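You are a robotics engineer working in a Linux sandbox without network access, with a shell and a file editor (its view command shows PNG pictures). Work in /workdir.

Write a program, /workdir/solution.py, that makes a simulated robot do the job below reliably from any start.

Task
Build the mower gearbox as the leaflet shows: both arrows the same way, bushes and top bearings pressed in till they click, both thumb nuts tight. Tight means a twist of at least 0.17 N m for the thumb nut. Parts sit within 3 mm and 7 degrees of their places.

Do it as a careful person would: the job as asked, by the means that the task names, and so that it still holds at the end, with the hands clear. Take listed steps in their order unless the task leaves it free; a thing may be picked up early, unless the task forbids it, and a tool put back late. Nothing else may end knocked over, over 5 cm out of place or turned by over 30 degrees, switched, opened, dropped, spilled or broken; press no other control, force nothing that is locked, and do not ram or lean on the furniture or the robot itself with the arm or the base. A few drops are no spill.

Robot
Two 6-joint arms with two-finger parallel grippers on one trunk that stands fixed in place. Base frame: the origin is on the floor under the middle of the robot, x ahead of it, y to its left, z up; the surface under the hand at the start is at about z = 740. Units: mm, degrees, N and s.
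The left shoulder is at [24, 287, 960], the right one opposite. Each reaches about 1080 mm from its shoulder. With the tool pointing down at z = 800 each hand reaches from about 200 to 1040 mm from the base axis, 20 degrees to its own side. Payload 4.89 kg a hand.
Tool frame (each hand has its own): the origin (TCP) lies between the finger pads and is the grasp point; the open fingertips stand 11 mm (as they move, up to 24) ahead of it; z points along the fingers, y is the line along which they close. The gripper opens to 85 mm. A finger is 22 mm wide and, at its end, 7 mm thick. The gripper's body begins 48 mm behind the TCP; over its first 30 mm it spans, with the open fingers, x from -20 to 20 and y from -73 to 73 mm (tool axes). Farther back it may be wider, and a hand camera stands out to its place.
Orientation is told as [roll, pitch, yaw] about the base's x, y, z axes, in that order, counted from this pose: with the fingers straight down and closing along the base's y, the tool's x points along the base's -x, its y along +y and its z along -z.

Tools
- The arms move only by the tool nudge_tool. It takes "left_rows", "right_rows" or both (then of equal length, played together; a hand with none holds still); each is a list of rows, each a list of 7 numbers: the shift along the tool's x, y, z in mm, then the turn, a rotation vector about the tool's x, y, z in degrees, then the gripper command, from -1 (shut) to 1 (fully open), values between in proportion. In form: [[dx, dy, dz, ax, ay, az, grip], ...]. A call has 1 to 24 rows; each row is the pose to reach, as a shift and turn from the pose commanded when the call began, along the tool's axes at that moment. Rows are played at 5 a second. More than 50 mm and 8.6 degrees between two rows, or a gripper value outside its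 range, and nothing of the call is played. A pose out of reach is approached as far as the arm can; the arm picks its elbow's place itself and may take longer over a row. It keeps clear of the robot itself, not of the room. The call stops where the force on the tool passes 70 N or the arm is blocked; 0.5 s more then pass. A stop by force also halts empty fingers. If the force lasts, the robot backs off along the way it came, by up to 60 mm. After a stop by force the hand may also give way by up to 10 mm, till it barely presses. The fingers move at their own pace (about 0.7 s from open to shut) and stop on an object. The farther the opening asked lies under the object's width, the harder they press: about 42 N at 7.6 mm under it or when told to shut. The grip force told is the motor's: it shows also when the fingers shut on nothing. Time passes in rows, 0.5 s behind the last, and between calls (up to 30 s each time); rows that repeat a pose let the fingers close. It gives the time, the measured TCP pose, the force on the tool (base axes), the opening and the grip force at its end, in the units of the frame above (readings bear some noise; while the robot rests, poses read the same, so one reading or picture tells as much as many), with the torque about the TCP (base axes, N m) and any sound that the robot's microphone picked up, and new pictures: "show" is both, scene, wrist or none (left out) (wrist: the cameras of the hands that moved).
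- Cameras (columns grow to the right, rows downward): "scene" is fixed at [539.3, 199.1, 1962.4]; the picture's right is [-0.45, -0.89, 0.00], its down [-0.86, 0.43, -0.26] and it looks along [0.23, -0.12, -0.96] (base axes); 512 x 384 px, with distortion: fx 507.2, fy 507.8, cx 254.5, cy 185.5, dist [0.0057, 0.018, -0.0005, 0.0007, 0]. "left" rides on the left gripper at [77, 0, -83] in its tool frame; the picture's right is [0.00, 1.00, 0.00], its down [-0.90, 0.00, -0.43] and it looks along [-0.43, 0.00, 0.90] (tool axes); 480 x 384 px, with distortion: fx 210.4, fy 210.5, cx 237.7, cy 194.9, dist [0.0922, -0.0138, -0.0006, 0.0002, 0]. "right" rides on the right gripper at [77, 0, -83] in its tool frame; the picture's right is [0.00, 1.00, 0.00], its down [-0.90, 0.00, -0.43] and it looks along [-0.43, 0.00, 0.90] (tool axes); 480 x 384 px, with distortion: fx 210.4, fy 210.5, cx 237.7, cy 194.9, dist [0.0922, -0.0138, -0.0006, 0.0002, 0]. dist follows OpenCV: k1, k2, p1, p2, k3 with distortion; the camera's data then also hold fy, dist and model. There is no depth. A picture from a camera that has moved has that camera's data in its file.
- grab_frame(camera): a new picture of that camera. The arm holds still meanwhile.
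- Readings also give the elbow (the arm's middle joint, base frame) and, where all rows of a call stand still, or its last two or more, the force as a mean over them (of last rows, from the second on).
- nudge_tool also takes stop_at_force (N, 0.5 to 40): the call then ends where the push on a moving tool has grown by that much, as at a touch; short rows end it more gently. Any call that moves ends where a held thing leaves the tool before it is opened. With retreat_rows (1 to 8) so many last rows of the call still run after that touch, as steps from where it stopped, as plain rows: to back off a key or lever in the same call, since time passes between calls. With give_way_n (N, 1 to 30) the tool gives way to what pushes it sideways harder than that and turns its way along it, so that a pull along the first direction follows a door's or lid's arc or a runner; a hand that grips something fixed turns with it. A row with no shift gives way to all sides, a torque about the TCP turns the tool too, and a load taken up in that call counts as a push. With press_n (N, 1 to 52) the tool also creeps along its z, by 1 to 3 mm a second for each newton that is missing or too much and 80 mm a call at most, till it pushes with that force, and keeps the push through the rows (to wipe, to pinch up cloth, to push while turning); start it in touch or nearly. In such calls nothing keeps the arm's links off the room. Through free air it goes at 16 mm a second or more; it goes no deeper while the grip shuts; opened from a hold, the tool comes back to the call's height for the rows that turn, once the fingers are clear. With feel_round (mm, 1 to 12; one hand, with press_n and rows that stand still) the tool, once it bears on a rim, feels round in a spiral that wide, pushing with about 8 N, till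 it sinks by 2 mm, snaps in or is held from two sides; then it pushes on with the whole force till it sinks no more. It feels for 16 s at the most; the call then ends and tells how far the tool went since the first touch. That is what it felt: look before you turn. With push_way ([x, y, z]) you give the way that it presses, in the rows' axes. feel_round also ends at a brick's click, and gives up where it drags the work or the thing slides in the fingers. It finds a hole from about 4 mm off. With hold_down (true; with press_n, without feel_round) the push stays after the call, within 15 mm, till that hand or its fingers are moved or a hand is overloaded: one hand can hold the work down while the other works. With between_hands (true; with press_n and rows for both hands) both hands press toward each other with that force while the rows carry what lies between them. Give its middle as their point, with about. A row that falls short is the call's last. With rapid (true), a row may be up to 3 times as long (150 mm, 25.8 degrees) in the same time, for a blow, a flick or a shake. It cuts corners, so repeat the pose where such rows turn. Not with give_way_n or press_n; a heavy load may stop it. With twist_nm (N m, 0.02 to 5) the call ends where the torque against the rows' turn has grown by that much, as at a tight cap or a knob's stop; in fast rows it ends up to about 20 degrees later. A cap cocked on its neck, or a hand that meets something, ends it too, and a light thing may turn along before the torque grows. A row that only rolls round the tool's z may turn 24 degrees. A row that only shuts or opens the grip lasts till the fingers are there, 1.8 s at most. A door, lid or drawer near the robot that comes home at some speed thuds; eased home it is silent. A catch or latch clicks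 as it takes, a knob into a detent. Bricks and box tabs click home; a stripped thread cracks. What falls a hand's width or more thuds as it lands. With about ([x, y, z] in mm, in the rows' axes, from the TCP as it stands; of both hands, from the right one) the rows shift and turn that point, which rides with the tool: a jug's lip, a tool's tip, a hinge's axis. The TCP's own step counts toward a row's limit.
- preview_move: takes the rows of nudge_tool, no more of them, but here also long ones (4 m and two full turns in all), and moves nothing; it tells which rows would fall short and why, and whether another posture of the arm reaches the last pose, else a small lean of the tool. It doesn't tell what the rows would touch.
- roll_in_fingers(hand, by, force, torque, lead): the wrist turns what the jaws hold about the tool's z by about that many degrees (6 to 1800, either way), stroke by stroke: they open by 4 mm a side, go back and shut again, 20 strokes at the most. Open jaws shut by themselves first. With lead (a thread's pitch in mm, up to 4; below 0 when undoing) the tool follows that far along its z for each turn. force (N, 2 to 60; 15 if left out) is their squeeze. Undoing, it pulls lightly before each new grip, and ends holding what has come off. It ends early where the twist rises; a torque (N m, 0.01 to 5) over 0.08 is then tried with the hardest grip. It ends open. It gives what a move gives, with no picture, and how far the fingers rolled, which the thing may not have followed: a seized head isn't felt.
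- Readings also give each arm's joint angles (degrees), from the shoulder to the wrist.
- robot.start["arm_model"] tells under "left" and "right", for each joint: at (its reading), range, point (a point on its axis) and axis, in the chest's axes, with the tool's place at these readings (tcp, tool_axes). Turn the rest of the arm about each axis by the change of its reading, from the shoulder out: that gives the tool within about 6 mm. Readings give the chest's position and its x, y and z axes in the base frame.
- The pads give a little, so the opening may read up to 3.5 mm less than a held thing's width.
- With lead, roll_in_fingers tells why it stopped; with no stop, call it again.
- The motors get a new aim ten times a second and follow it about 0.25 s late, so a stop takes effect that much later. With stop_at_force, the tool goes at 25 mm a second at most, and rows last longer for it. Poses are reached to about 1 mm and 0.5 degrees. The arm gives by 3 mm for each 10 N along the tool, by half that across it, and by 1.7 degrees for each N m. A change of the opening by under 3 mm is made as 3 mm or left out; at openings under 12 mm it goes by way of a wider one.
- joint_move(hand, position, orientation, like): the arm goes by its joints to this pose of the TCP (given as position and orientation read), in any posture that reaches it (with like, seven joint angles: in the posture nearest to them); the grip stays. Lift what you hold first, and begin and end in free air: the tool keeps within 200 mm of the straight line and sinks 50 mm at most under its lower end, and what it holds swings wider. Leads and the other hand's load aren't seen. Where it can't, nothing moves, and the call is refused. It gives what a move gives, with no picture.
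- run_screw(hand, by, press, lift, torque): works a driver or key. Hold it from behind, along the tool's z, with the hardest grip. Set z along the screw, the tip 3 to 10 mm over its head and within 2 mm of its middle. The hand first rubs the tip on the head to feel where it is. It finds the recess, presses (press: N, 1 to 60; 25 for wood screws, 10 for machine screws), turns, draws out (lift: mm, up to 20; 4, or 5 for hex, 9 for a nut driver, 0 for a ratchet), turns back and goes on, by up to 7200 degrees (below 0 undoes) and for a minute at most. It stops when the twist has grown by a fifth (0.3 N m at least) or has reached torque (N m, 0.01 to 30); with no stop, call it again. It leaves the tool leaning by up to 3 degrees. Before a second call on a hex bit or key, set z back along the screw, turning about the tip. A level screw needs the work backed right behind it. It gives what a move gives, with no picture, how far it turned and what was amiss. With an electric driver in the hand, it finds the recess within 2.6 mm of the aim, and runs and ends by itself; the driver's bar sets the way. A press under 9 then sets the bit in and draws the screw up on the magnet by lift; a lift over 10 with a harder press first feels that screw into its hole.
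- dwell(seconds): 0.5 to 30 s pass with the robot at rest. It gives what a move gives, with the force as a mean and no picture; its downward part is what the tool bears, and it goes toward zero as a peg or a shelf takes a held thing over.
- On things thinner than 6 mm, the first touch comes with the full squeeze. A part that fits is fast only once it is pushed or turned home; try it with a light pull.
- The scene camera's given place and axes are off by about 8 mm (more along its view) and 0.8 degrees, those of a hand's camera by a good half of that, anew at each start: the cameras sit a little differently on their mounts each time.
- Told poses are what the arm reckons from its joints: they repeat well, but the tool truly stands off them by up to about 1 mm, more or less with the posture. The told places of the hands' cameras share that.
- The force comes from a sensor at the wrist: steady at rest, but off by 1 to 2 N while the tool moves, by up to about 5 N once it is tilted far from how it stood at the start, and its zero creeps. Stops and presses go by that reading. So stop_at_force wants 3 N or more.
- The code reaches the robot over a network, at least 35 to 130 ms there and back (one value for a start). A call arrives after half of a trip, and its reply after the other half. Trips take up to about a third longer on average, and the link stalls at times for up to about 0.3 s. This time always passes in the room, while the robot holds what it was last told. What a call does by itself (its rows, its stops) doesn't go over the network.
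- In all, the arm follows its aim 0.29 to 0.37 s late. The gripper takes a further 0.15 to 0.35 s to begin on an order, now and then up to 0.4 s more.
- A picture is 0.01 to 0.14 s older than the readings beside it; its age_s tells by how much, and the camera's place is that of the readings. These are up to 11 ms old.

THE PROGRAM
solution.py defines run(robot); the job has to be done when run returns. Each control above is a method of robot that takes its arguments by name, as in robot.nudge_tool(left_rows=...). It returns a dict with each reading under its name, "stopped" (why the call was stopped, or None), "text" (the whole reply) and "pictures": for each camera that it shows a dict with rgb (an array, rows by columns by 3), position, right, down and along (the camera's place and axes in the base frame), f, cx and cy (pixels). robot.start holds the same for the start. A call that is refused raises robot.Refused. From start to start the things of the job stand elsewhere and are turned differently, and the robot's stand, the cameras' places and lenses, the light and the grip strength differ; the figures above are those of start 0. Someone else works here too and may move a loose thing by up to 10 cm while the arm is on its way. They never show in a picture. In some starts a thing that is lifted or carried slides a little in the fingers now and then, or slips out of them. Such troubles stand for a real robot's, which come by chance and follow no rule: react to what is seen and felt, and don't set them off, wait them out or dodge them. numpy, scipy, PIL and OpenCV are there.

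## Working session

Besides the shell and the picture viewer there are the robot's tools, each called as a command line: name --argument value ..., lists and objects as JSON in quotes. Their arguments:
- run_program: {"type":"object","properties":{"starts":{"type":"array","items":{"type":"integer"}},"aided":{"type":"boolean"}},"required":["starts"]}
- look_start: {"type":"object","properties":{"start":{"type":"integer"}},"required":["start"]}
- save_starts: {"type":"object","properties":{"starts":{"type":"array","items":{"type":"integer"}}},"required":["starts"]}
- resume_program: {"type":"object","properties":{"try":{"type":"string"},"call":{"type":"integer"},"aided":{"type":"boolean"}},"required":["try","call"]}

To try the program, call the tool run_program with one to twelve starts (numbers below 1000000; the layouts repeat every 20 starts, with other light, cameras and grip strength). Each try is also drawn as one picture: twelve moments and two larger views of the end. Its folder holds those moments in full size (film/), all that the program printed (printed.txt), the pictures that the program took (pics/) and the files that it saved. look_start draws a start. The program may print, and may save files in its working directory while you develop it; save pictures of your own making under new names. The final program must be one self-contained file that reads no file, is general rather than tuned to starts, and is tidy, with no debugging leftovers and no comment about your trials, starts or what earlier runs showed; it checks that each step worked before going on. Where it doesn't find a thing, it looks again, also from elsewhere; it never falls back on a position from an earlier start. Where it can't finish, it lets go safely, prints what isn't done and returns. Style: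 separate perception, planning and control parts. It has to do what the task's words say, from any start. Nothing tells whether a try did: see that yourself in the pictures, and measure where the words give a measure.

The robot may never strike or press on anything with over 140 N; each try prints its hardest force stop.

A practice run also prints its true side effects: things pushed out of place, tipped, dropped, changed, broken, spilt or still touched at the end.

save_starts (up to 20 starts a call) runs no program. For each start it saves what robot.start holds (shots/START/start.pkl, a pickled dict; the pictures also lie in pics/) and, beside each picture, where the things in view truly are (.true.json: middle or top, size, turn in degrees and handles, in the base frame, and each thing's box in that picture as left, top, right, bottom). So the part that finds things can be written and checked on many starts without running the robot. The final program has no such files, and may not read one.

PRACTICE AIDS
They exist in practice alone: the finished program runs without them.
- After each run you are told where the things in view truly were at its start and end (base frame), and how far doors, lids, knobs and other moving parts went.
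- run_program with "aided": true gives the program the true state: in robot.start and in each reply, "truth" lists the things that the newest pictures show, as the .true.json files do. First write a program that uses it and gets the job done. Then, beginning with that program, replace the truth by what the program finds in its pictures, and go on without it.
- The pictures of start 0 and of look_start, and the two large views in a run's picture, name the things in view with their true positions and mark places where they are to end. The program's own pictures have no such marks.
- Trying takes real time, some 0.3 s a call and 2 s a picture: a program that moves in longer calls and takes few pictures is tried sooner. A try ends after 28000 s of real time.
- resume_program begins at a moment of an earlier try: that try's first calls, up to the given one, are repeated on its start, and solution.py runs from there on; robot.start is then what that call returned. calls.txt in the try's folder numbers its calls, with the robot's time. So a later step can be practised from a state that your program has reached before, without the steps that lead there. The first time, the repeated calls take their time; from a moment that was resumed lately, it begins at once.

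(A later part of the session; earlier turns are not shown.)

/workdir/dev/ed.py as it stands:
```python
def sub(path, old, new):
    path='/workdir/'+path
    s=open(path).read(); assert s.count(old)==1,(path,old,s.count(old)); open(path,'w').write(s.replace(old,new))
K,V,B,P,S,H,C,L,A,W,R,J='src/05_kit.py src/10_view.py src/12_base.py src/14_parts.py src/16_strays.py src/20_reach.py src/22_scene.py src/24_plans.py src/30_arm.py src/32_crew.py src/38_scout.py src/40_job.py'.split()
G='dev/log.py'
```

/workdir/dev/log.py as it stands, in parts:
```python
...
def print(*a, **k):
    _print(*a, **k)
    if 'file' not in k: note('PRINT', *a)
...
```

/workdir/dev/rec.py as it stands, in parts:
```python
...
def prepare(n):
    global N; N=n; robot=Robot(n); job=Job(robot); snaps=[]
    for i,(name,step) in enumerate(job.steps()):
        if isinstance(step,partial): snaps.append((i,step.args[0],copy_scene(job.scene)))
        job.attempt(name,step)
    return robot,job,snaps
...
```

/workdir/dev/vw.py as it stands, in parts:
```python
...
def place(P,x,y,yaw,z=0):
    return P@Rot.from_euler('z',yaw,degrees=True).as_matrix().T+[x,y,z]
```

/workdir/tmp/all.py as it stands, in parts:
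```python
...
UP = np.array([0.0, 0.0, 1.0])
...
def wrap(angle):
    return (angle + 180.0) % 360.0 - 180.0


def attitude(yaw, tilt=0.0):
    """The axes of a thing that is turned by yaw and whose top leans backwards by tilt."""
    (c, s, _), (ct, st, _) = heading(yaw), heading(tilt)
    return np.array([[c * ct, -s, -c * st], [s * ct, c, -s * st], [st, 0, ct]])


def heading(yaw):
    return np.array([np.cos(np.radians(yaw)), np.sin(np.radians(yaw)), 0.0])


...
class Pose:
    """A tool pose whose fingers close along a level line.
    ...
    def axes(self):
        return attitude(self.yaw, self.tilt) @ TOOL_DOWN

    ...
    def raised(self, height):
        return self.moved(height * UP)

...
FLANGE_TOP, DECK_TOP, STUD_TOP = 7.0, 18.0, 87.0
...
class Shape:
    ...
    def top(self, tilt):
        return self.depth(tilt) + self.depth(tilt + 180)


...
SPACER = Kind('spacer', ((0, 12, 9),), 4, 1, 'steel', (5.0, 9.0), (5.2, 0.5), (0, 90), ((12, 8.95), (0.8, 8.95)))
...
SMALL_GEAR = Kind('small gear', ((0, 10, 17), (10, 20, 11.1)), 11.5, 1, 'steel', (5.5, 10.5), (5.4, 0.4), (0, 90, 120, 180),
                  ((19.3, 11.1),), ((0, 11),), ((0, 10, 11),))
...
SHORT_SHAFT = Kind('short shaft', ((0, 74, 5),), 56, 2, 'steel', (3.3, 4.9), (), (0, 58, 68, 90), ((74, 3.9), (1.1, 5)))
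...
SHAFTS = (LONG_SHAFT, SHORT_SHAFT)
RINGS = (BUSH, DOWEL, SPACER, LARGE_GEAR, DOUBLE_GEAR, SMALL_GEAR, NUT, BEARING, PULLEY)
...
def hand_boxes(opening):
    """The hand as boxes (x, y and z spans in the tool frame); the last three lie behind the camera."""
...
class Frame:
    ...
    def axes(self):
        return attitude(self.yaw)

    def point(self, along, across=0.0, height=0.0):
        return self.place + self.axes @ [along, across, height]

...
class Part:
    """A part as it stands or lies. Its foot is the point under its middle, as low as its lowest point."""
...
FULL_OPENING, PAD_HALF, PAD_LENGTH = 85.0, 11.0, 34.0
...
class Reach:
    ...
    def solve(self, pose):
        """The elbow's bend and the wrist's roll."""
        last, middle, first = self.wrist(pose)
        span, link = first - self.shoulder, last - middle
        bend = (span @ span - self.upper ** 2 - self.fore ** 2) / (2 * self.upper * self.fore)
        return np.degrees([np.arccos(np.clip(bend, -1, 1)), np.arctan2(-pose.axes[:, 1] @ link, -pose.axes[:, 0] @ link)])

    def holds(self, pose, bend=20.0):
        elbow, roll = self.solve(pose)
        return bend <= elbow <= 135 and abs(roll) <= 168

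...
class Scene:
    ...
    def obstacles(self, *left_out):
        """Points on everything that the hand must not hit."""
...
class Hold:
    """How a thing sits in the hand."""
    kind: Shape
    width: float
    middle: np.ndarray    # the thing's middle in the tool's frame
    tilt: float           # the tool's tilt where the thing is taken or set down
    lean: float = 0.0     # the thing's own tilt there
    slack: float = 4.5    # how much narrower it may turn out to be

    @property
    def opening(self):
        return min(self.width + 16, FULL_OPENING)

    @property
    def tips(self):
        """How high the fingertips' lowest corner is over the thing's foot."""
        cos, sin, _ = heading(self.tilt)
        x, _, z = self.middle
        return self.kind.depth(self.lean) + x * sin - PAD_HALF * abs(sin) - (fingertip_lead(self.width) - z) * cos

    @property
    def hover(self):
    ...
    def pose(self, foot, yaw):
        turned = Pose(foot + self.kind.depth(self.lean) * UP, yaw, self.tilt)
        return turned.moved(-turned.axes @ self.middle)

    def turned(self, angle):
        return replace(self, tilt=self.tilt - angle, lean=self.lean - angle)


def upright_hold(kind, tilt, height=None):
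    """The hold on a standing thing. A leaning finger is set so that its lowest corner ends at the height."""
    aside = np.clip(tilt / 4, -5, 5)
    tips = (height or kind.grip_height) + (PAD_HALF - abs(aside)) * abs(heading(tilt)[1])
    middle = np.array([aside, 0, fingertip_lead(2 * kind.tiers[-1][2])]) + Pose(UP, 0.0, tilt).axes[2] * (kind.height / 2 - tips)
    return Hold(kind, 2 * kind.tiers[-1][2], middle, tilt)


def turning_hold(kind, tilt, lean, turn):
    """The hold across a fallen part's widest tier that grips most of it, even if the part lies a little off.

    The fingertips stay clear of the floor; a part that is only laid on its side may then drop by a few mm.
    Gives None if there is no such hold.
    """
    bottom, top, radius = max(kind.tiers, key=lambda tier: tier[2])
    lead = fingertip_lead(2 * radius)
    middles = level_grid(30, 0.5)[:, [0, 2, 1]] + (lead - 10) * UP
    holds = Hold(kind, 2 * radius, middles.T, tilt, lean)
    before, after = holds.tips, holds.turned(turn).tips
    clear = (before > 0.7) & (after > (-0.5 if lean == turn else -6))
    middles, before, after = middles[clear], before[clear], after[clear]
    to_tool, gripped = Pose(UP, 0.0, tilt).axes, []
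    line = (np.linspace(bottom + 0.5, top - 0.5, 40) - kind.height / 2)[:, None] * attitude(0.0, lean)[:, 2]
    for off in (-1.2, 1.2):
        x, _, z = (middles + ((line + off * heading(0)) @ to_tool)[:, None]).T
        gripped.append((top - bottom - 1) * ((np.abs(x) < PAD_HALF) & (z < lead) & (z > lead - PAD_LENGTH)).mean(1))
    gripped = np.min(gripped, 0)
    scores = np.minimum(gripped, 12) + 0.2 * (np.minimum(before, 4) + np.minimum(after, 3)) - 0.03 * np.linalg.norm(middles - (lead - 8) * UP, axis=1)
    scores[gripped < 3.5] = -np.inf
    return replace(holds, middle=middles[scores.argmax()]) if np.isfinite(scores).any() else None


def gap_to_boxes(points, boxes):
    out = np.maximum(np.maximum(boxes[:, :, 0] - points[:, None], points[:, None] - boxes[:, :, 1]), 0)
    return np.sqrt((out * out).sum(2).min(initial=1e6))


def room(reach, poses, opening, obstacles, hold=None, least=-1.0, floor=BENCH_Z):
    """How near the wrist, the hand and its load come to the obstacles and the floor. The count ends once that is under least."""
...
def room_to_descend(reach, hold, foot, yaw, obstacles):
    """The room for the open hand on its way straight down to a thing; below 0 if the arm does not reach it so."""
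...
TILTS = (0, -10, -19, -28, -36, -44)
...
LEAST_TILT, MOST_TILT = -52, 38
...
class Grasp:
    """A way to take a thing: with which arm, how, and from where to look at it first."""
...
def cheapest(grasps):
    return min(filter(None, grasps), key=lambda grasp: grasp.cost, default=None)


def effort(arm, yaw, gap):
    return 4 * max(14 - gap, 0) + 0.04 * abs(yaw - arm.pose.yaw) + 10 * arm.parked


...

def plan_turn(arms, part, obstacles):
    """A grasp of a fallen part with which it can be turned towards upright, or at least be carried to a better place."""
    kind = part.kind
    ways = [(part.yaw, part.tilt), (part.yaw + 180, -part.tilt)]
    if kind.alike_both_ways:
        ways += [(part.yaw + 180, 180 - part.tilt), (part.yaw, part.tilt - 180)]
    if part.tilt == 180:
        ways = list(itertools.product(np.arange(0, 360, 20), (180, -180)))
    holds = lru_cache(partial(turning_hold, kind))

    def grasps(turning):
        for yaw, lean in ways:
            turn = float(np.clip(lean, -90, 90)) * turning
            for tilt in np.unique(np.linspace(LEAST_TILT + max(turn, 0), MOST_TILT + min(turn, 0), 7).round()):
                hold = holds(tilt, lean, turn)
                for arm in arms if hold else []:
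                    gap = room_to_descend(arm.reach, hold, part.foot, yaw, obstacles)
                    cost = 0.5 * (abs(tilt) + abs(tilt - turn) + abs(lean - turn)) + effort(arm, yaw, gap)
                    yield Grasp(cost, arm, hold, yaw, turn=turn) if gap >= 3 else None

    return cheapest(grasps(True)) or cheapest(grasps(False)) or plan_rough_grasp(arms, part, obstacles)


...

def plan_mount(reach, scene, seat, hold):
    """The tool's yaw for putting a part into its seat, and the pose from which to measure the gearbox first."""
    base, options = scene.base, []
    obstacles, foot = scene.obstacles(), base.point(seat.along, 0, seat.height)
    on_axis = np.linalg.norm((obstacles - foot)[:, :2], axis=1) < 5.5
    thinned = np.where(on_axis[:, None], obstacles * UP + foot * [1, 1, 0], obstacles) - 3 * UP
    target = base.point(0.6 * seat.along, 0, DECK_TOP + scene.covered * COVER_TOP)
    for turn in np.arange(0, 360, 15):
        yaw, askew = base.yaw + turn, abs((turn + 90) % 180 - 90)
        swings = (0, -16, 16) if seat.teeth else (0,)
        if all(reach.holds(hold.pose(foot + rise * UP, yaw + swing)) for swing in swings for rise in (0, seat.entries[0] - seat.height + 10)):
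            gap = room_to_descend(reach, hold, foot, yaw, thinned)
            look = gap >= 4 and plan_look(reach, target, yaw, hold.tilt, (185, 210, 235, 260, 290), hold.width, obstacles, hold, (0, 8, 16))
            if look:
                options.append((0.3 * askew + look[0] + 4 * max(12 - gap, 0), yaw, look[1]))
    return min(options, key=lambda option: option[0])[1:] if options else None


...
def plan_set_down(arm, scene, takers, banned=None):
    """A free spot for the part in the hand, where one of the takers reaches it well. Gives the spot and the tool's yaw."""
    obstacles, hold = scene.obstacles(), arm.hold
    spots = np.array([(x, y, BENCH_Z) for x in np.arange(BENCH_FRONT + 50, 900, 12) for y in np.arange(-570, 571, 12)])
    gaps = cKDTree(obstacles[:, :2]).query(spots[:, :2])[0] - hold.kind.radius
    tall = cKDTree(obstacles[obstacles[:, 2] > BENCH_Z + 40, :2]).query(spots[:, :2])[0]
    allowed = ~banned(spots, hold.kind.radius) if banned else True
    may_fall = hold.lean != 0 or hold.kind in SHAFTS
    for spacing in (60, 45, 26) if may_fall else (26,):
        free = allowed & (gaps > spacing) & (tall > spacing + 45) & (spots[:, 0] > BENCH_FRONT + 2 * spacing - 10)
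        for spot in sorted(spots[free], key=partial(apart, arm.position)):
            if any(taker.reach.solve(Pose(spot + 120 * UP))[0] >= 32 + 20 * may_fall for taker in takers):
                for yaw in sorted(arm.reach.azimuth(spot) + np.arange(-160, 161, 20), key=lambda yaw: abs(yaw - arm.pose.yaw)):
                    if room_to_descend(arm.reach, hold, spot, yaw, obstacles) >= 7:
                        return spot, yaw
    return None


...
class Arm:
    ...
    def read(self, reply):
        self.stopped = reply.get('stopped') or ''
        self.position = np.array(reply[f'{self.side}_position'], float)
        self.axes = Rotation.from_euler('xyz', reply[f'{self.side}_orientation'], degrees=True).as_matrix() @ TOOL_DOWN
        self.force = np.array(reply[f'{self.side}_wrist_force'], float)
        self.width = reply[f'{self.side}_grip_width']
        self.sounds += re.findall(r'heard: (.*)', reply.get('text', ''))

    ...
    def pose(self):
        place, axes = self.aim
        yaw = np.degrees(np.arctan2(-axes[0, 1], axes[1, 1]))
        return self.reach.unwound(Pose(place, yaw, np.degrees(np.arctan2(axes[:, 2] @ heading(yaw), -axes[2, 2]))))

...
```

```bash
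cd /workdir; cat > tmp/e1.py <<'EOF'
exec(open('/workdir/dev/ed.py').read())
sub(C, '''    slack: float = 4.5    # how much narrower it may turn out to be

    @property
    def opening(self):
        return min(self.width + 16, FULL_OPENING)
''', '''    slack: float = 4.5    # how much narrower it may turn out to be
    play: float = 8.0     # the gap between it and each open finger

    @property
    def opening(self):
        return min(self.width + 2 * self.play, FULL_OPENING)
''')
sub(C, '''        return replace(self, tilt=self.tilt - angle, lean=self.lean - angle)
''', '''        return replace(self, tilt=self.tilt - angle, lean=self.lean - angle)

    def slid(self, along):
        """The hold that lies so much farther towards the thing's top."""
        return replace(self, middle=self.middle - along * attitude(0.0, self.lean)[:, 2] @ Pose(UP, 0.0, self.tilt).axes)
''')
sub(C, '''def turning_hold(kind, tilt, lean, turn):''', '''@lru_cache(maxsize=None)
def turning_hold(kind, tilt, lean, turn):''')
s = open(L).read()
a, b = s.index('def plan_turn('), s.index('def plan_mount(')
s = s[:a] + '''def square_grasps(part, turning):
    """The holds across a fallen part's axis, each with the tool's yaw, the turn towards upright that it allows, and a cost."""
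    kind = part.kind
    ways = [(part.yaw, part.tilt), (part.yaw + 180, -part.tilt)]
    if kind.alike_both_ways:
        ways += [(part.yaw + 180, 180 - part.tilt), (part.yaw, part.tilt - 180)]
    if part.tilt == 180:
        ways = itertools.product(np.arange(0, 360, 20), (180, -180))
    for yaw, lean in ways:
        turn = float(np.clip(lean, -90, 90)) * turning
        alongs = (0, 15, 28) if kind in SHAFTS and abs(abs(lean) - 90) < 8 else (0,)
        for tilt in np.unique(np.linspace(LEAST_TILT + max(turn, 0), MOST_TILT + min(turn, 0), 7).round()):
            hold = turning_hold(kind, tilt, round(lean, 1), round(turn, 1))
            for along in alongs if hold else ():
                yield hold.slid(along), yaw, turn, 0.5 * (abs(tilt) + abs(tilt - turn) + abs(lean - turn) + along)


def rough_grasps(part):
    """The holds that are not square to a fallen part's axis: the fingers push it straight as they shut."""
    kind = part.kind
    for askew, tilt in itertools.product(np.arange(15, 360, 15), TILTS):
        cos, sin, _ = np.abs(heading(askew))
        width = 2 * kind.radius * (cos if kind in RINGS else 1 / max(cos, 0.1)) + min(kind.height, 30) * sin
        if width < 72 and (kind in RINGS or sin < 0.6):
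            hold = Hold(kind, width, np.array([np.clip(tilt / 3, -9, 9), 0, 0]), tilt, part.tilt, width - 8)
            yield replace(hold, middle=hold.middle + Pose(UP, 0.0, tilt).axes[2] * (hold.tips - 1.8)), part.yaw + askew, 0.0, abs(tilt) + 60 * sin


def best_with_room(arms, part, options, obstacles, plays=(8.0, 4.0)):
    grasps = []
    for (hold, yaw, turn, cost), arm in itertools.product(options, arms):
        for play in plays:
            gap = room_to_descend(arm.reach, replace(hold, play=play), part.foot, yaw, obstacles)
            if gap >= 2.5:
                grasps.append(Grasp(cost + effort(arm, yaw, gap) + 8 * (8 - play), arm, replace(hold, play=play), yaw, turn=turn))
                break
    return cheapest(grasps)


def plan_turn(arms, part, obstacles):
    """A grasp of a fallen part with which it can be turned towards upright, or at least be carried to a better place."""
    options = square_grasps(part, True), square_grasps(part, False), rough_grasps(part)
    return next(filter(None, (best_with_room(arms, part, each, obstacles) for each in options)), None)


''' + s[b:]
open(L, 'w').write(s)
sub(L, '''                    if room_to_descend(arm.reach, hold, spot, yaw, obstacles) >= 7:
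                        return spot, yaw''', '''                    if room_to_descend(arm.reach, hold, spot, yaw, obstacles) >= 7 and can_be_turned_up(spot, yaw):
                        return spot, yaw''')
sub(L, '''    obstacles, hold = scene.obstacles(), arm.hold
    spots =''', '''    obstacles, hold = scene.obstacles(), replace(arm.hold, play=8.0)

    def can_be_turned_up(spot, yaw):
        laid = Part(hold.kind, spot, yaw, hold.lean)
        return not hold.lean or all(best_with_room(takers, laid, square_grasps(replace(laid, yaw=yaw + off), True), obstacles, (12.0,)) for off in (-15, 15))

    spots =''')
EOF
python3 tmp/e1.py; grep -n "least=3" src/*.py; sed -n 1,12p dev/per.py; cat dev/b.sh
```

```text
src/22_scene.py:244:    return room(reach, [pose.raised(rise) for rise in (0, 12, 25, 40, 60)], hold.opening, higher, least=3, floor=0)
import glob,pickle,time,json,sys
src=''.join(open(f).read() for f in sorted(glob.glob('/workdir/src/*.py')))
exec(compile(src,'/workdir/tmp/all.py','exec')); open('/workdir/tmp/all.py','w').write(src)
np.set_printoptions(suppress=True, precision=2, linewidth=200)
def load(run):
    L=pickle.load(open(f'/workdir/runs/{run}/log.pkl','rb')); cams={'left':Camera(),'right':Camera()}; out=[]
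    for t,c,r,last in L:
        if c=='scene': continue
        R=Rotation.from_euler('xyz',last[c+'_orientation'],degrees=True).as_matrix()@TOOL_DOWN
        v=View(r['pictures'][c],cams[c],np.array(last[c+'_position']),R,last[c+'_grip_width']); v.tag=t; v.side=c; v.truth=r.get('truth'); out.append(v)
    return out,cams
def draw(v,outlines,f=2,box=None,mask=False):
#!/bin/bash
# b.sh [dev file or ''] [python line] : solution = src + dev/log.py + file + line
cd /workdir; cat src/*.py dev/log.py $1 > solution.py; echo "$2" >> solution.py; python3 -m py_compile solution.py
```

```bash
cd /workdir; cat > tmp/e2.py <<'EOF'
exec(open('/workdir/dev/ed.py').read())
sub(L, "kind in SHAFTS and abs(abs(lean) - 90) < 8", "kind in SHAFTS and abs(lean) < 93")
sub(L, "            if gap >= 2.5:\n", "            if gap >= 3:\n")
EOF
python3 tmp/e2.py; (python3 dev/rec.py path,near,deck 0 2 3 4 5 > tmp/o1.txt 2>&1 &); python3 dev/rec.py path,near,deck 10 11 12 14 15 > tmp/o2.txt 2>&1; sleep 20; cat tmp/o1.txt tmp/o2.txt | cut -c1-4 | sort | uniq -c; grep -h FAIL tmp/o1.txt tmp/o2.txt | cut -c1-220
```

```text
      7 FAIL
    156 ok  
FAIL deck small gear t0 n2 i13 at [816. -36.] loc [-86.  30.] y29 l24* l24* ['there is no way to take the small gear', 'it went wrong too often'] 6s
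FAIL near dowel t90 n3 i6 at [835. 110.] loc [129. -50.] y142 l12/-7* l12/-7* l12/-7* l12/-7* l12/-7* l12/-7* l12/-7* l12/-7* ['the dowel is not yet ready to be taken', 'it went wrong too often'] 21s
FAIL deck spacer t90 n4 i10 at [744. -66.] loc [14. 30.] y155 l22* ['there is no way to take the spacer', 'it went wrong too often'] 8s
FAIL deck small gear t180 n4 i13 at [798. -95.] loc [ 19. -32.] y106 r24* ['there is no way to take the small gear', 'it went wrong too often'] 22s
FAIL deck short shaft t90 n10 i9 at [725. 104.] loc [57. 23.] y-167 r24* ['there is no way to take the short shaft', 'it went wrong too often'] 7s
FAIL path top bearing t180 n11 i19 at [879. -42.] loc [160. -26.] y-178 r24/38* r24/-7* r24/-7* r24/-7* r24/-7* r24/-7* r24/-7* r24/-7* ['the top bearing is not yet ready to be taken', 'it went wrong too often'] 19s
FAIL near bush t180 n14 i3 at [807. 149.] loc [141. -34.] y78 l22/38* l22/-7* l22/-7* l22/-7* l22/-7* l22/-7* l22/-7* l22/-7* ['the bush is not yet ready to be taken', 'it went wrong too often'] 18s
```

```bash
cd /workdir; sed -i 's/for off in (-15, 15))/for off in (0, -15, 15))/' src/24_plans.py; cat > tmp/dbg.py <<'EOF'
import sys; sys.argv=['x']
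exec(open('/workdir/dev/rec.py').read())
for n,idx,kind,tilt,loc,yaw in [(2,13,SMALL_GEAR,0,(-86,30),29),(4,10,SPACER,90,(14,30),155),(4,13,SMALL_GEAR,180,(19,-32),106),(10,9,SHORT_SHAFT,90,(57,23),-167)]:
    robot,job,snaps=prepare(n)
    saved=[s for i,_,s in snaps if i==idx][0]
    p=Part(kind,saved.base.point(*loc,DECK_TOP),saved.base.yaw+yaw,float(tilt))
    k=[i for i,q in enumerate(saved.loose) if q.kind is kind][0]; saved.loose[k]=p
    obs=saved.obstacles(p)
    print(n,kind.name,'base yaw',saved.base.yaw)
    opts=list(square_grasps(p,False))+list(rough_grasps(p)) if tilt else [(upright_hold(kind,t),y,0,0) for t in TILTS for y in range(0,360,15)]
    res=[]
    for (h,y,t,c),arm in itertools.product(opts,job.arms):
        for play in (8,4):
            h=replace(h,play=play); pose=h.pose(p.foot,y)
            ok=arm.reach.holds(pose) and arm.reach.holds(pose.raised(max(h.hover,34)))
            higher=obs[obs[:,2]>p.foot[2]+h.tips-.8]
            g=room(arm.reach,[pose.raised(r) for r in (0,12,25,40,60)],h.opening,higher,floor=0)
            res.append((round(g,1),bool(ok),arm.side,h.tilt,round(wrap(y-saved.base.yaw)),play,round(h.tips,1)))
    print(sorted(res,reverse=True)[:6]); print(sorted([r for r in res if r[1]],reverse=True)[:4])
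EOF
python3 tmp/dbg.py
```

```text
2 small gear base yaw 242.0
[(np.float64(7.1), False, 'right', -44, 103, 8, np.float64(11.5)), (np.float64(7.1), False, 'left', -44, 103, 8, np.float64(11.5)), (np.float64(6.7), False, 'right', -44, 103, 4, np.float64(11.5)), (np.float64(6.7), False, 'left', -44, 103, 4, np.float64(11.5)), (np.float64(6.3), False, 'right', -44, 118, 8, np.float64(11.5)), (np.float64(6.3), False, 'left', -44, 118, 8, np.float64(11.5))]
[(np.float64(2.6), True, 'right', -10, 118, 8, np.float64(11.5)), (np.float64(2.5), True, 'right', -10, 118, 4, np.float64(11.5)), (np.float64(1.2), True, 'right', 0, 103, 4, np.float64(11.5)), (np.float64(1.2), True, 'right', 0, -77, 4, np.float64(11.5))]
4 spacer base yaw 57.0
[(np.float64(0.9), True, 'right', -10, 95, 8, np.float64(1.8)), (np.float64(0.9), False, 'left', -10, 95, 8, np.float64(1.8)), (np.float64(0.5), True, 'right', -10, 80, 8, np.float64(1.8)), (np.float64(0.5), True, 'right', -10, 80, 4, np.float64(1.8)), (np.float64(0.5), True, 'left', -10, 80, 8, np.float64(1.8)), (np.float64(0.5), True, 'left', -10, 80, 4, np.float64(1.8))]
[(np.float64(0.9), True, 'right', -10, 95, 8, np.float64(1.8)), (np.float64(0.5), True, 'right', -10, 80, 8, np.float64(1.8)), (np.float64(0.5), True, 'right', -10, 80, 4, np.float64(1.8)), (np.float64(0.5), True, 'left', -10, 80, 8, np.float64(1.8))]
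4 small gear base yaw 57.0
[(np.float64(1.1), False, 'right', np.float64(-52.0), -57, 4, np.float64(4.0)), (np.float64(1.1), False, 'right', np.float64(-52.0), -57, 4, np.float64(4.0)), (np.float64(1.1), False, 'left', np.float64(-52.0), -57, 4, np.float64(4.0)), (np.float64(1.1), False, 'left', np.float64(-52.0), -57, 4, np.float64(4.0)), (np.float64(1.0), False, 'right', np.float64(38.0), 123, 4, np.float64(4.0)), (np.float64(1.0), False, 'right', np.float64(38.0), 123, 4, np.float64(4.0))]
[(np.float64(0.0), True, 'right', np.float64(38.0), 83, 8, np.float64(4.0)), (np.float64(0.0), True, 'right', np.float64(38.0), 83, 8, np.float64(4.0)), (np.float64(0.0), True, 'right', np.float64(38.0), 83, 4, np.float64(4.0)), (np.float64(0.0), True, 'right', np.float64(38.0), 83, 4, np.float64(4.0))]
10 short shaft base yaw 93.0
[(np.float64(1.8), True, 'left', np.float64(-52.0), 13, 4, np.float64(0.9)), (np.float64(1.8), False, 'right', np.float64(-52.0), 13, 4, np.float64(0.9)), (np.float64(1.6), True, 'left', np.float64(38.0), -167, 4, np.float64(0.9)), (np.float64(1.6), False, 'right', np.float64(38.0), -167, 4, np.float64(0.9)), (np.float64(1.2), True, 'left', np.float64(-37.0), 13, 4, np.float64(0.9)), (np.float64(1.2), False, 'right', np.float64(-37.0), 13, 4, np.float64(0.9))]
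[(np.float64(1.8), True, 'left', np.float64(-52.0), 13, 4, np.float64(0.9)), (np.float64(1.6), True, 'left', np.float64(38.0), -167, 4, np.float64(0.9)), (np.float64(1.2), True, 'left', np.float64(-37.0), 13, 4, np.float64(0.9)), (np.float64(0.0), True, 'right', np.float64(38.0), 13, 8, np.float64(0.9))]
```

```bash
cd /workdir; cat > tmp/dbg2.py <<'EOF'
import sys; sys.argv=['x']
exec(open('/workdir/dev/rec.py').read())
for n,idx,kind,tilt,loc,yaw in [(4,10,SPACER,90,(14,30),155)]:
    robot,job,snaps=prepare(n)
    saved=[s for i,_,s in snaps if i==idx][0]
    p=Part(kind,saved.base.point(*loc,DECK_TOP),saved.base.yaw+yaw,float(tilt))
    k=[i for i,q in enumerate(saved.loose) if q.kind is kind][0]; saved.loose[k]=p
    obs=saved.obstacles(p)
    for h,y,t,c in rough_grasps(p):
        if abs(abs(wrap(y-saved.base.yaw))-90)<12:
            pose=h.pose(p.foot,y); higher=obs[obs[:,2]>p.foot[2]+h.tips-.8]
            loc=(higher-pose.position)@pose.axes
            print(h.tilt,round(wrap(y-saved.base.yaw)),[round(gap_to_boxes(loc,np.array([b])),1) for b in hand_boxes(h.opening)], job.arms[1].reach.solve(pose))
EOF
python3 tmp/dbg2.py | sed 's/np.float64//g' | head -30
```

```text
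0 -100 [(6.1), (3.5), (0.5), (0.0), (11.3), (11.4), (10.2), (8.6), (4.6), (84.2), (23.2), (41.2)] [ 71.95 -60.35]
-10 -100 [(11.8), (9.4), (0.0), (0.0), (17.4), (17.3), (8.4), (5.4), (2.9), (77.6), (21.9), (37.8)] [ 68.23 -57.46]
-19 -100 [(16.6), (11.6), (0.0), (0.0), (22.9), (19.8), (7.8), (2.3), (2.9), (71.1), (23.0), (34.8)] [ 64.34 -54.26]
-28 -100 [(21.2), (12.0), (0.0), (0.0), (27.8), (20.1), (6.0), (0.4), (0.0), (63.7), (26.8), (32.3)] [ 59.8  -50.37]
-36 -100 [(23.2), (10.5), (0.0), (0.0), (29.9), (18.7), (4.4), (0.0), (0.0), (55.1), (26.9), (31.9)] [ 54.8  -46.17]
-44 -100 [(25.1), (9.6), (0.0), (0.0), (31.9), (17.5), (3.9), (0.0), (0.0), (47.0), (30.9), (32.7)] [ 48.91 -41.32]
0 -85 [(10.5), (10.6), (8.6), (7.6), (6.7), (7.0), (5.3), (0.1), (7.9), (90.6), (21.2), (41.1)] [ 71.95 -45.35]
-10 -85 [(16.8), (16.7), (6.7), (0.8), (13.1), (13.1), (3.2), (0.0), (1.2), (83.4), (17.0), (36.5)] [ 65.78 -42.9 ]
-19 -85 [(22.4), (18.6), (5.4), (0.0), (18.6), (15.3), (2.9), (0.0), (0.0), (76.2), (14.1), (32.3)] [ 59.34 -40.08]
-28 -85 [(27.3), (19.1), (3.5), (0.0), (23.6), (15.5), (0.6), (0.0), (0.0), (67.8), (17.0), (28.6)] [ 51.77 -36.68]
-36 -85 [(29.4), (17.4), (1.6), (0.0), (25.7), (14.0), (0.0), (0.0), (0.0), (58.1), (24.6), (27.3)] [ 43.26 -33.11]
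-44 -85 [(31.3), (16.3), (0.6), (0.0), (27.6), (12.7), (0.0), (0.0), (0.0), (48.4), (31.1), (27.3)] [ 32.5  -29.12]
0 80 [(11.3), (11.4), (10.2), (8.6), (6.1), (3.5), (0.5), (0.0), (4.6), (40.8), (53.9), (41.2)] [ 71.95 119.65]
-10 80 [(5.6), (8.1), (10.2), (11.1), (2.7), (3.9), (0.5), (2.3), (8.0), (40.2), (61.3), (46.3)] [ 74.98 117.41]
-19 80 [(1.5), (8.0), (10.0), (14.0), (0.4), (0.9), (0.2), (6.0), (12.7), (41.5), (67.6), (50.8)] [ 77.2  115.92]
-28 80 [(1.9), (5.4), (11.2), (17.8), (0.4), (0.0), (2.5), (8.7), (18.5), (43.4), (65.1), (55.3)] [ 78.9  114.94]
-36 80 [(2.3), (4.8), (14.8), (23.4), (0.3), (0.0), (5.9), (12.8), (25.7), (45.9), (52.0), (60.7)] [ 79.98 114.42]
-44 80 [(2.1), (5.0), (18.5), (29.1), (0.0), (0.7), (9.6), (17.7), (33.0), (49.7), (37.8), (64.7)] [ 80.44 114.52]
0 95 [(6.7), (7.0), (5.3), (0.1), (10.5), (10.6), (8.6), (7.6), (7.9), (31.7), (60.0), (41.1)] [ 71.95 134.65]
-10 95 [(0.9), (5.6), (5.4), (2.8), (3.6), (7.1), (8.5), (10.4), (13.3), (34.0), (68.0), (47.7)] [ 77.09 132.93]
-19 95 [(0.2), (3.6), (5.1), (6.5), (1.3), (6.7), (8.5), (13.8), (18.7), (37.8), (74.6), (53.4)] [ 80.94 132.08]
-28 95 [(0.0), (0.0), (6.6), (10.5), (0.0), (2.5), (10.1), (17.5), (24.8), (41.8), (65.6), (59.1)] [ 83.99 131.95]
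-36 95 [(0.0), (0.0), (10.3), (16.2), (1.0), (2.2), (13.9), (23.6), (32.5), (46.1), (52.9), (66.0)] [ 86.07 132.47]
-44 95 [(0.0), (0.3), (13.3), (22.0), (0.0), (3.4), (17.9), (29.6), (38.4), (51.9), (39.5), (64.6)] [ 87.17 133.91]
```

```bash
cd /workdir; sed -i 's/itertools.product(np.arange(15, 360, 15), TILTS)/itertools.product(np.arange(7.5, 360, 7.5), TILTS)/' src/24_plans.py; python3 dev/mock.py 0 3 7 | cut -c1-200; dev/b.sh dev/slip.py; mkdir -p tmp/src_025; cp src/*.py tmp/src_025/
```

```text
== 0 The gearbox is built.
   l22/-10* l23* r80[-140   80] r22 r22 l22 l12 l12/-10 l10 l10 l10 l18 l22 l22 l22 r42 r23 l23 l24 r24 r24 r22 clock 936 cpu 11
== 3 The gearbox is built.
   r22* r12* r22* r24* l80[-70  20] l22 l22 l22/-19 l12 l12 l10 l10/-10 l10/-10 l18 l22 l22 l22 r42 r23 r23 r24 r24 r24 r22 clock 940 cpu 18
== 7 The gearbox is built.
   l80[-20   0] l22 l22 l22/-10 l12 l12 l10 l10 l10 l18 l22 l22 l22 r42/-16 r23 l23 r24 r24 r24 r22 clock 886 cpu 12
```

run_program --starts '[0,1,2,3,5,7]' --aided true

```text
start 0: the program ran to its end; ended at 1841 s after 755 calls; force stops 0; side effects: none; picture: runs/025_start0/film.png
truly, at the start (base frame, mm): gearbox base middle [877.0, -93.0, 783.0], turned 3.0 degrees; long shaft middle [873.0, 214.0, 793.0], turned -61.0 degrees; short shaft middle [893.0, 179.0, 783.0], turned -61.0 degrees; short shaft middle [912.0, 144.0, 783.0], turned -61.0 degrees; gear spacer middle [620.0, 157.0, 746.0], turned -111.0 degrees; large gear middle [759.0, 596.0, 752.0], turned -103.0 degrees; double gear middle [717.0, 454.0, 756.0], turned 126.0 degrees; small gear middle [634.0, 340.0, 750.0], turned 124.0 degrees; gearbox cover middle [918.0, -306.0, 768.0], turned 166.0 degrees; hollow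 dowel middle [719.0, 308.0, 751.0], turned -96.0 degrees; hollow dowel middle [979.0, 263.0, 751.0], turned -133.0 degrees; belt pulley middle [744.0, -326.0, 751.0], turned -168.0 degrees; bronze bush middle [916.0, 6.0, 749.0], turned -116.0 degrees; bronze bush middle [645.0, 90.0, 749.0], turned 92.0 degrees; bronze bush middle [741.0, 119.0, 749.0], turned 80.0 degrees; top bearing middle [736.0, -237.0, 748.0], turned 147.0 degrees
truly, at the end (base frame, mm): gearbox base middle [749.0, -14.0, 783.0], turned 2.0 degrees; long shaft middle [700.0, -17.0, 794.0], turned -99.0 degrees; short shaft middle [786.0, -13.0, 784.0], turned 112.0 degrees; short shaft middle [743.0, -15.0, 784.0], turned 75.0 degrees; large gear middle [786.0, -13.0, 778.0], turned 156.0 degrees; gearbox cover middle [749.0, -14.0, 786.0], turned 2.0 degrees; belt pulley middle [699.0, -17.0, 835.0], turned 18.0 degrees; top bearing middle [786.0, -13.0, 815.0], turned 146.0 degrees; top bearing middle [743.0, -15.0, 815.0], turned 0.0 degrees; thumb nut middle [657.0, -18.0, 821.0], turned -85.0 degrees; thumb nut middle [841.0, -10.0, 821.0], turned -5.0 degrees
base: the fingers did not find the thumb nut
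bush: the bush has slipped out of the fingers
dowel: the dowel has slipped out of the fingers
dowel: the dowel has slipped out of the fingers
large gear: the large gear has slipped out of the fingers
small gear: the small gear has slipped out of the fingers
The gearbox is built.
clock 1840.7 cpu 151

start 1: the program ran to its end; ended at 1757 s after 725 calls; force stops 0; side effects: none; picture: runs/025_start1/film.png
truly, at the start (base frame, mm): gearbox base middle [816.0, -38.0, 783.0], turned -87.0 degrees; long shaft middle [1012.0, 208.0, 793.0], turned -68.0 degrees; short shaft middle [1027.0, 171.0, 783.0], turned -68.0 degrees; short shaft middle [1042.0, 134.0, 783.0], turned -68.0 degrees; gear spacer middle [911.0, 318.0, 746.0], turned -6.0 degrees; large gear middle [688.0, 194.0, 752.0], turned -9.0 degrees; double gear middle [778.0, 267.0, 756.0], turned -11.0 degrees; small gear middle [816.0, 193.0, 750.0], turned 176.0 degrees; gearbox cover middle [812.0, -407.0, 768.0], turned 66.0 degrees; hollow dowel middle [998.0, -23.0, 751.0], turned -93.0 degrees; hollow dowel middle [706.0, -75.0, 751.0], turned 30.0 degrees; belt pulley middle [852.0, -239.0, 751.0], turned -13.0 degrees; bronze bush middle [846.0, 257.0, 749.0], turned -21.0 degrees; bronze bush middle [899.0, 49.0, 749.0], turned -100.0 degrees; bronze bush middle [698.0, 26.0, 749.0], turned 49.0 degrees; top bearing middle [703.0, -114.0, 748.0], turned 18.0 degrees
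truly, at the end (base frame, mm): gearbox base middle [777.0, -3.0, 783.0], turned -88.0 degrees; long shaft middle [775.0, 46.0, 794.0], turned 59.0 degrees; short shaft middle [777.0, 3.0, 784.0], turned 34.0 degrees; gearbox cover middle [776.0, -4.0, 786.0], turned -87.0 degrees; belt pulley middle [775.0, 45.0, 835.0], turned -15.0 degrees; top bearing middle [776.0, 2.0, 815.0], turned -75.0 degrees; top bearing middle [778.0, -41.0, 815.0], turned 137.0 degrees; top bearing middle [774.0, 45.0, 815.0], turned -179.0 degrees; thumb nut middle [773.0, 89.0, 821.0], turned 141.0 degrees; thumb nut middle [781.0, -95.0, 821.0], turned 4.0 degrees
short shaft: the short shaft has slipped out of the fingers
large gear: the large gear has slipped out of the fingers
thumb nut: the thumb nut has slipped out of the fingers
top bearing: the top bearing has slipped out of the fingers
top bearing: the top bearing is not where it was
pulley: the pulley has slipped out of the fingers
The gearbox is built.
clock 1756.9 cpu 209

start 2: the program ran to its end; ended at 2825 s after 1240 calls; force stops 0; side effects: gb rack tipped; gb pinion on the floor; picture: runs/025_start2/film.png
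truly, at the start (base frame, mm): gearbox base middle [932.0, -42.0, 783.0], turned 62.0 degrees; long shaft middle [930.0, 230.0, 793.0], turned -97.0 degrees; short shaft middle [925.0, 190.0, 783.0], turned -97.0 degrees; short shaft middle [920.0, 151.0, 783.0], turned -97.0 degrees; gear spacer middle [860.0, 245.0, 746.0], turned -55.0 degrees; large gear middle [689.0, 237.0, 752.0], turned 73.0 degrees; double gear middle [1046.0, 270.0, 756.0], turned -92.0 degrees; small gear middle [801.0, 184.0, 750.0], turned -154.0 degrees; gearbox cover middle [949.0, -367.0, 768.0], turned -67.0 degrees; hollow dowel middle [637.0, 117.0, 751.0], turned -95.0 degrees; hollow dowel middle [794.0, -22.0, 751.0], turned 149.0 degrees; belt pulley middle [738.0, -460.0, 751.0], turned 23.0 degrees; bronze bush middle [806.0, 262.0, 749.0], turned 129.0 degrees; bronze bush middle [794.0, 400.0, 749.0], turned 129.0 degrees; bronze bush middle [768.0, 326.0, 749.0], turned 63.0 degrees; top bearing middle [783.0, 74.0, 748.0], turned 149.0 degrees
truly, at the end (base frame, mm): gearbox base middle [788.0, -58.0, 783.0], turned 59.0 degrees; long shaft middle [763.0, -100.0, 794.0], turned 85.0 degrees; short shaft middle [807.0, -26.0, 784.0], turned -30.0 degrees; short shaft middle [785.0, -63.0, 784.0], turned -89.0 degrees; gear spacer middle [763.0, -100.0, 772.0], turned -72.0 degrees; large gear middle [807.0, -26.0, 778.0], turned -102.0 degrees; double gear middle [785.0, -63.0, 782.0], turned 51.0 degrees; gearbox cover middle [949.0, -367.0, 768.0], turned -67.0 degrees; hollow dowel middle [741.0, -137.0, 758.0], turned 64.0 degrees; hollow dowel middle [835.0, 21.0, 758.0], turned 139.0 degrees; belt pulley middle [738.0, -460.0, 751.0], turned 23.0 degrees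; bronze bush middle [763.0, -100.0, 757.0], turned -43.0 degrees; top bearing middle [753.0, 79.0, 748.0], turned 140.0 degrees; top bearing middle [848.0, -221.0, 748.0], turned 142.0 degrees; top bearing middle [704.0, -36.0, 748.0], turned 103.0 degrees; thumb nut middle [769.0, -369.0, 747.0], turned -160.0 degrees
bush: the bush has slipped out of the fingers
bush: the bush has slipped out of the fingers
bush: the bush has slipped out of the fingers
bush: the bush has slipped out of the fingers
dowel: the dowel has slipped out of the fingers
short shaft: the short shaft has slipped out of the fingers
spacer: the fingers met something on their way down
spacer: the base is not where it was
spacer: the base is not where it was
double gear: the double gear has slipped out of the fingers
small gear: the small gear has slipped out of the fingers
small gear: there is no way to take the small gear
small gear: there is no way to take the small gear
small gear: there is no way to take the small gear
small gear: there is no way to take the small gear
small gear: there is no way to take the small gear
small gear: there is no way to take the small gear
small gear: there is no way to take the small gear
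small gear: there is no way to take the small gear
small gear: there is no way to take the small gear
small gear: there is no way to take the small gear
small gear: there is no way to take the small gear
Stopped at the small gear: it went wrong too often. Not done: small gear, check of the bushes, cover, thumb nut, thumb nut, top bearing, top bearing, top bearing, pulley.
clock 2825.4 cpu 649

start 3: the program ran to its end; ended at 2010 s after 853 calls; force stops 0; side effects: none; picture: runs/025_start3/film.png
truly, at the start (base frame, mm): gearbox base middle [844.0, -40.0, 783.0], turned -95.0 degrees; long shaft middle [941.0, 252.0, 793.0], turned -95.0 degrees; short shaft middle [938.0, 212.0, 783.0], turned -95.0 degrees; short shaft middle [934.0, 172.0, 783.0], turned -95.0 degrees; gear spacer middle [895.0, 331.0, 746.0], turned 146.0 degrees; large gear middle [687.0, 43.0, 752.0], turned -5.0 degrees; double gear middle [747.0, 241.0, 756.0], turned -25.0 degrees; small gear middle [843.0, 311.0, 750.0], turned 65.0 degrees; gearbox cover middle [927.0, -311.0, 768.0], turned -90.0 degrees; hollow dowel middle [750.0, 41.0, 751.0], turned -47.0 degrees; hollow dowel middle [873.0, 236.0, 751.0], turned 37.0 degrees; belt pulley middle [715.0, -130.0, 751.0], turned 5.0 degrees; bronze bush middle [817.0, 179.0, 749.0], turned 97.0 degrees; bronze bush middle [941.0, 19.0, 749.0], turned 13.0 degrees; bronze bush middle [668.0, -62.0, 749.0], turned 175.0 degrees; top bearing middle [725.0, -362.0, 748.0], turned -62.0 degrees
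truly, at the end (base frame, mm): gearbox base middle [774.0, -21.0, 783.0], turned -95.0 degrees; long shaft middle [778.0, 27.0, 794.0], turned 81.0 degrees; short shaft middle [774.0, -16.0, 784.0], turned -120.0 degrees; short shaft middle [770.0, -58.0, 784.0], turned 56.0 degrees; large gear middle [770.0, -58.0, 778.0], turned -166.0 degrees; double gear middle [774.0, -16.0, 782.0], turned 155.0 degrees; gearbox cover middle [774.0, -22.0, 786.0], turned -95.0 degrees; belt pulley middle [779.0, 27.0, 835.0], turned -4.0 degrees; top bearing middle [778.0, 27.0, 815.0], turned -66.0 degrees; top bearing middle [771.0, -58.0, 815.0], turned -97.0 degrees; top bearing middle [774.0, -16.0, 815.0], turned -137.0 degrees; thumb nut middle [766.0, -113.0, 821.0], turned 171.0 degrees; thumb nut middle [782.0, 70.0, 821.0], turned 178.0 degrees
bush: the bush has slipped out of the fingers
dowel: the dowel has slipped out of the fingers
short shaft: the short shaft has slipped out of the fingers
spacer: the spacer has slipped out of the fingers
large gear: the large gear has slipped out of the fingers
cover: the cover has slipped out of the fingers
top bearing: the top bearing has slipped out of the fingers
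top bearing: the top bearing has slipped out of the fingers
The gearbox is built.
clock 2009.9 cpu 260

start 5: the program ran to its end; ended at 1545 s after 646 calls; force stops 0; side effects: gb shaft1 on the floor; picture: runs/025_start5/film.png
truly, at the start (base frame, mm): gearbox base middle [814.0, -8.0, 783.0], turned 179.0 degrees; long shaft middle [920.0, 190.0, 793.0], turned -90.0 degrees; short shaft middle [920.0, 150.0, 783.0], turned -90.0 degrees; short shaft middle [920.0, 110.0, 783.0], turned -90.0 degrees; gear spacer middle [995.0, 64.0, 746.0], turned -126.0 degrees; large gear middle [973.0, 314.0, 752.0], turned -176.0 degrees; double gear middle [721.0, 319.0, 756.0], turned 128.0 degrees; small gear middle [1007.0, 164.0, 750.0], turned 40.0 degrees; gearbox cover middle [828.0, -316.0, 768.0], turned 92.0 degrees; hollow dowel middle [859.0, -106.0, 751.0], turned -15.0 degrees; hollow dowel middle [907.0, -196.0, 751.0], turned 40.0 degrees; belt pulley middle [746.0, -539.0, 751.0], turned 74.0 degrees; bronze bush middle [677.0, -245.0, 749.0], turned 150.0 degrees; bronze bush middle [894.0, 274.0, 749.0], turned 79.0 degrees; bronze bush middle [744.0, 96.0, 749.0], turned 70.0 degrees; top bearing middle [929.0, -255.0, 748.0], turned -19.0 degrees
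truly, at the end (base frame, mm): gearbox base middle [751.0, 4.0, 783.0], turned 179.0 degrees; long shaft middle [800.0, 3.0, 794.0], turned 7.0 degrees; short shaft middle [549.0, 462.0, 5.0], turned 151.0 degrees; short shaft middle [920.0, 110.0, 783.0], turned -90.0 degrees; gear spacer middle [995.0, 64.0, 746.0], turned -126.0 degrees; large gear middle [973.0, 314.0, 752.0], turned -176.0 degrees; double gear middle [721.0, 319.0, 756.0], turned 128.0 degrees; small gear middle [1007.0, 164.0, 750.0], turned 40.0 degrees; gearbox cover middle [828.0, -316.0, 768.0], turned 92.0 degrees; hollow dowel middle [843.0, 3.0, 758.0], turned 92.0 degrees; belt pulley middle [746.0, -539.0, 751.0], turned 74.0 degrees; bronze bush middle [757.0, 3.0, 757.0], turned 16.0 degrees; bronze bush middle [714.0, 4.0, 757.0], turned 49.0 degrees; bronze bush middle [800.0, 3.0, 757.0], turned 108.0 degrees; top bearing middle [929.0, -255.0, 748.0], turned -19.0 degrees; top bearing middle [917.0, -377.0, 748.0], turned 58.0 degrees
bush: the bush has slipped out of the fingers
bush: the fingers did not find the bush
bush: the bush has slipped out of the fingers
dowel: the dowel has slipped out of the fingers
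short shaft: something stands in the way of the short shaft
short shaft: the short shaft has slipped out of the fingers
short shaft: there is no way to take the short shaft
short shaft: there is no way to take the short shaft
short shaft: there is no way to take the short shaft
short shaft: there is no way to take the short shaft
short shaft: there is no way to take the short shaft
short shaft: there is no way to take the short shaft
short shaft: there is no way to take the short shaft
short shaft: there is no way to take the short shaft
short shaft: there is no way to take the short shaft
short shaft: there is no way to take the short shaft
Stopped at the short shaft: it went wrong too often. Not done: short shaft, short shaft, spacer, large gear, double gear, small gear, check of the bushes, cover, thumb nut, thumb nut, top bearing, top bearing, top bearing, pulley.
clock 1545.4 cpu 401

start 7: the program ran to its end; ended at 2764 s after 1129 calls; force stops 0; side effects: gb bearing2 on the floor; picture: runs/025_start7/film.png
truly, at the start (base frame, mm): gearbox base middle [770.0, 81.0, 783.0], turned -38.0 degrees; long shaft middle [914.0, 445.0, 793.0], turned -85.0 degrees; short shaft middle [917.0, 405.0, 783.0], turned -85.0 degrees; short shaft middle [920.0, 365.0, 783.0], turned -85.0 degrees; gear spacer middle [649.0, 275.0, 746.0], turned -81.0 degrees; large gear middle [758.0, 475.0, 752.0], turned -99.0 degrees; double gear middle [811.0, 267.0, 756.0], turned 44.0 degrees; small gear middle [687.0, 535.0, 750.0], turned -88.0 degrees; gearbox cover middle [979.0, -221.0, 768.0], turned -10.0 degrees; hollow dowel middle [692.0, 347.0, 751.0], turned -114.0 degrees; hollow dowel middle [678.0, 237.0, 751.0], turned 67.0 degrees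; belt pulley middle [746.0, -151.0, 751.0], turned -9.0 degrees; bronze bush middle [943.0, 284.0, 749.0], turned 56.0 degrees; bronze bush middle [895.0, 662.0, 749.0], turned -129.0 degrees; bronze bush middle [925.0, 108.0, 749.0], turned -82.0 degrees; top bearing middle [869.0, -117.0, 748.0], turned 0.0 degrees
truly, at the end (base frame, mm): gearbox base middle [752.0, 81.0, 783.0], turned -39.0 degrees; long shaft middle [714.0, 112.0, 794.0], turned 98.0 degrees; short shaft middle [782.0, 58.0, 784.0], turned -63.0 degrees; short shaft middle [748.0, 85.0, 784.0], turned 52.0 degrees; gearbox cover middle [752.0, 81.0, 786.0], turned -39.0 degrees; belt pulley middle [746.0, -151.0, 751.0], turned -9.0 degrees; top bearing middle [869.0, -117.0, 748.0], turned 0.0 degrees; top bearing middle [885.0, 126.0, 748.0], turned 130.0 degrees; top bearing middle [241.0, 18.0, 8.0], turned -159.0 degrees; thumb nut middle [824.0, 24.0, 821.0], turned 151.0 degrees; thumb nut middle [680.0, 139.0, 821.0], turned 55.0 degrees; shaft rack middle [918.0, 405.0, 754.0], turned -85.0 degrees
bush: the bush is not where it was
bush: the bush has slipped out of the fingers
dowel: the fingers did not find the dowel
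short shaft: the short shaft has slipped out of the fingers
top bearing: the top bearing has slipped out of the fingers
top bearing: there is no way to take the top bearing
top bearing: there is no way to take the top bearing
top bearing: there is no way to take the top bearing
top bearing: there is no way to take the top bearing
top bearing: there is no way to take the top bearing
top bearing: there is no way to take the top bearing
top bearing: there is no way to take the top bearing
top bearing: there is no way to take the top bearing
top bearing: there is no way to take the top bearing
top bearing: there is no way to take the top bearing
top bearing: there is no way to take the top bearing
Stopped at the top bearing: it went wrong too often. Not done: top bearing, top bearing, top bearing, pulley.
clock 2764.0 cpu 541
```

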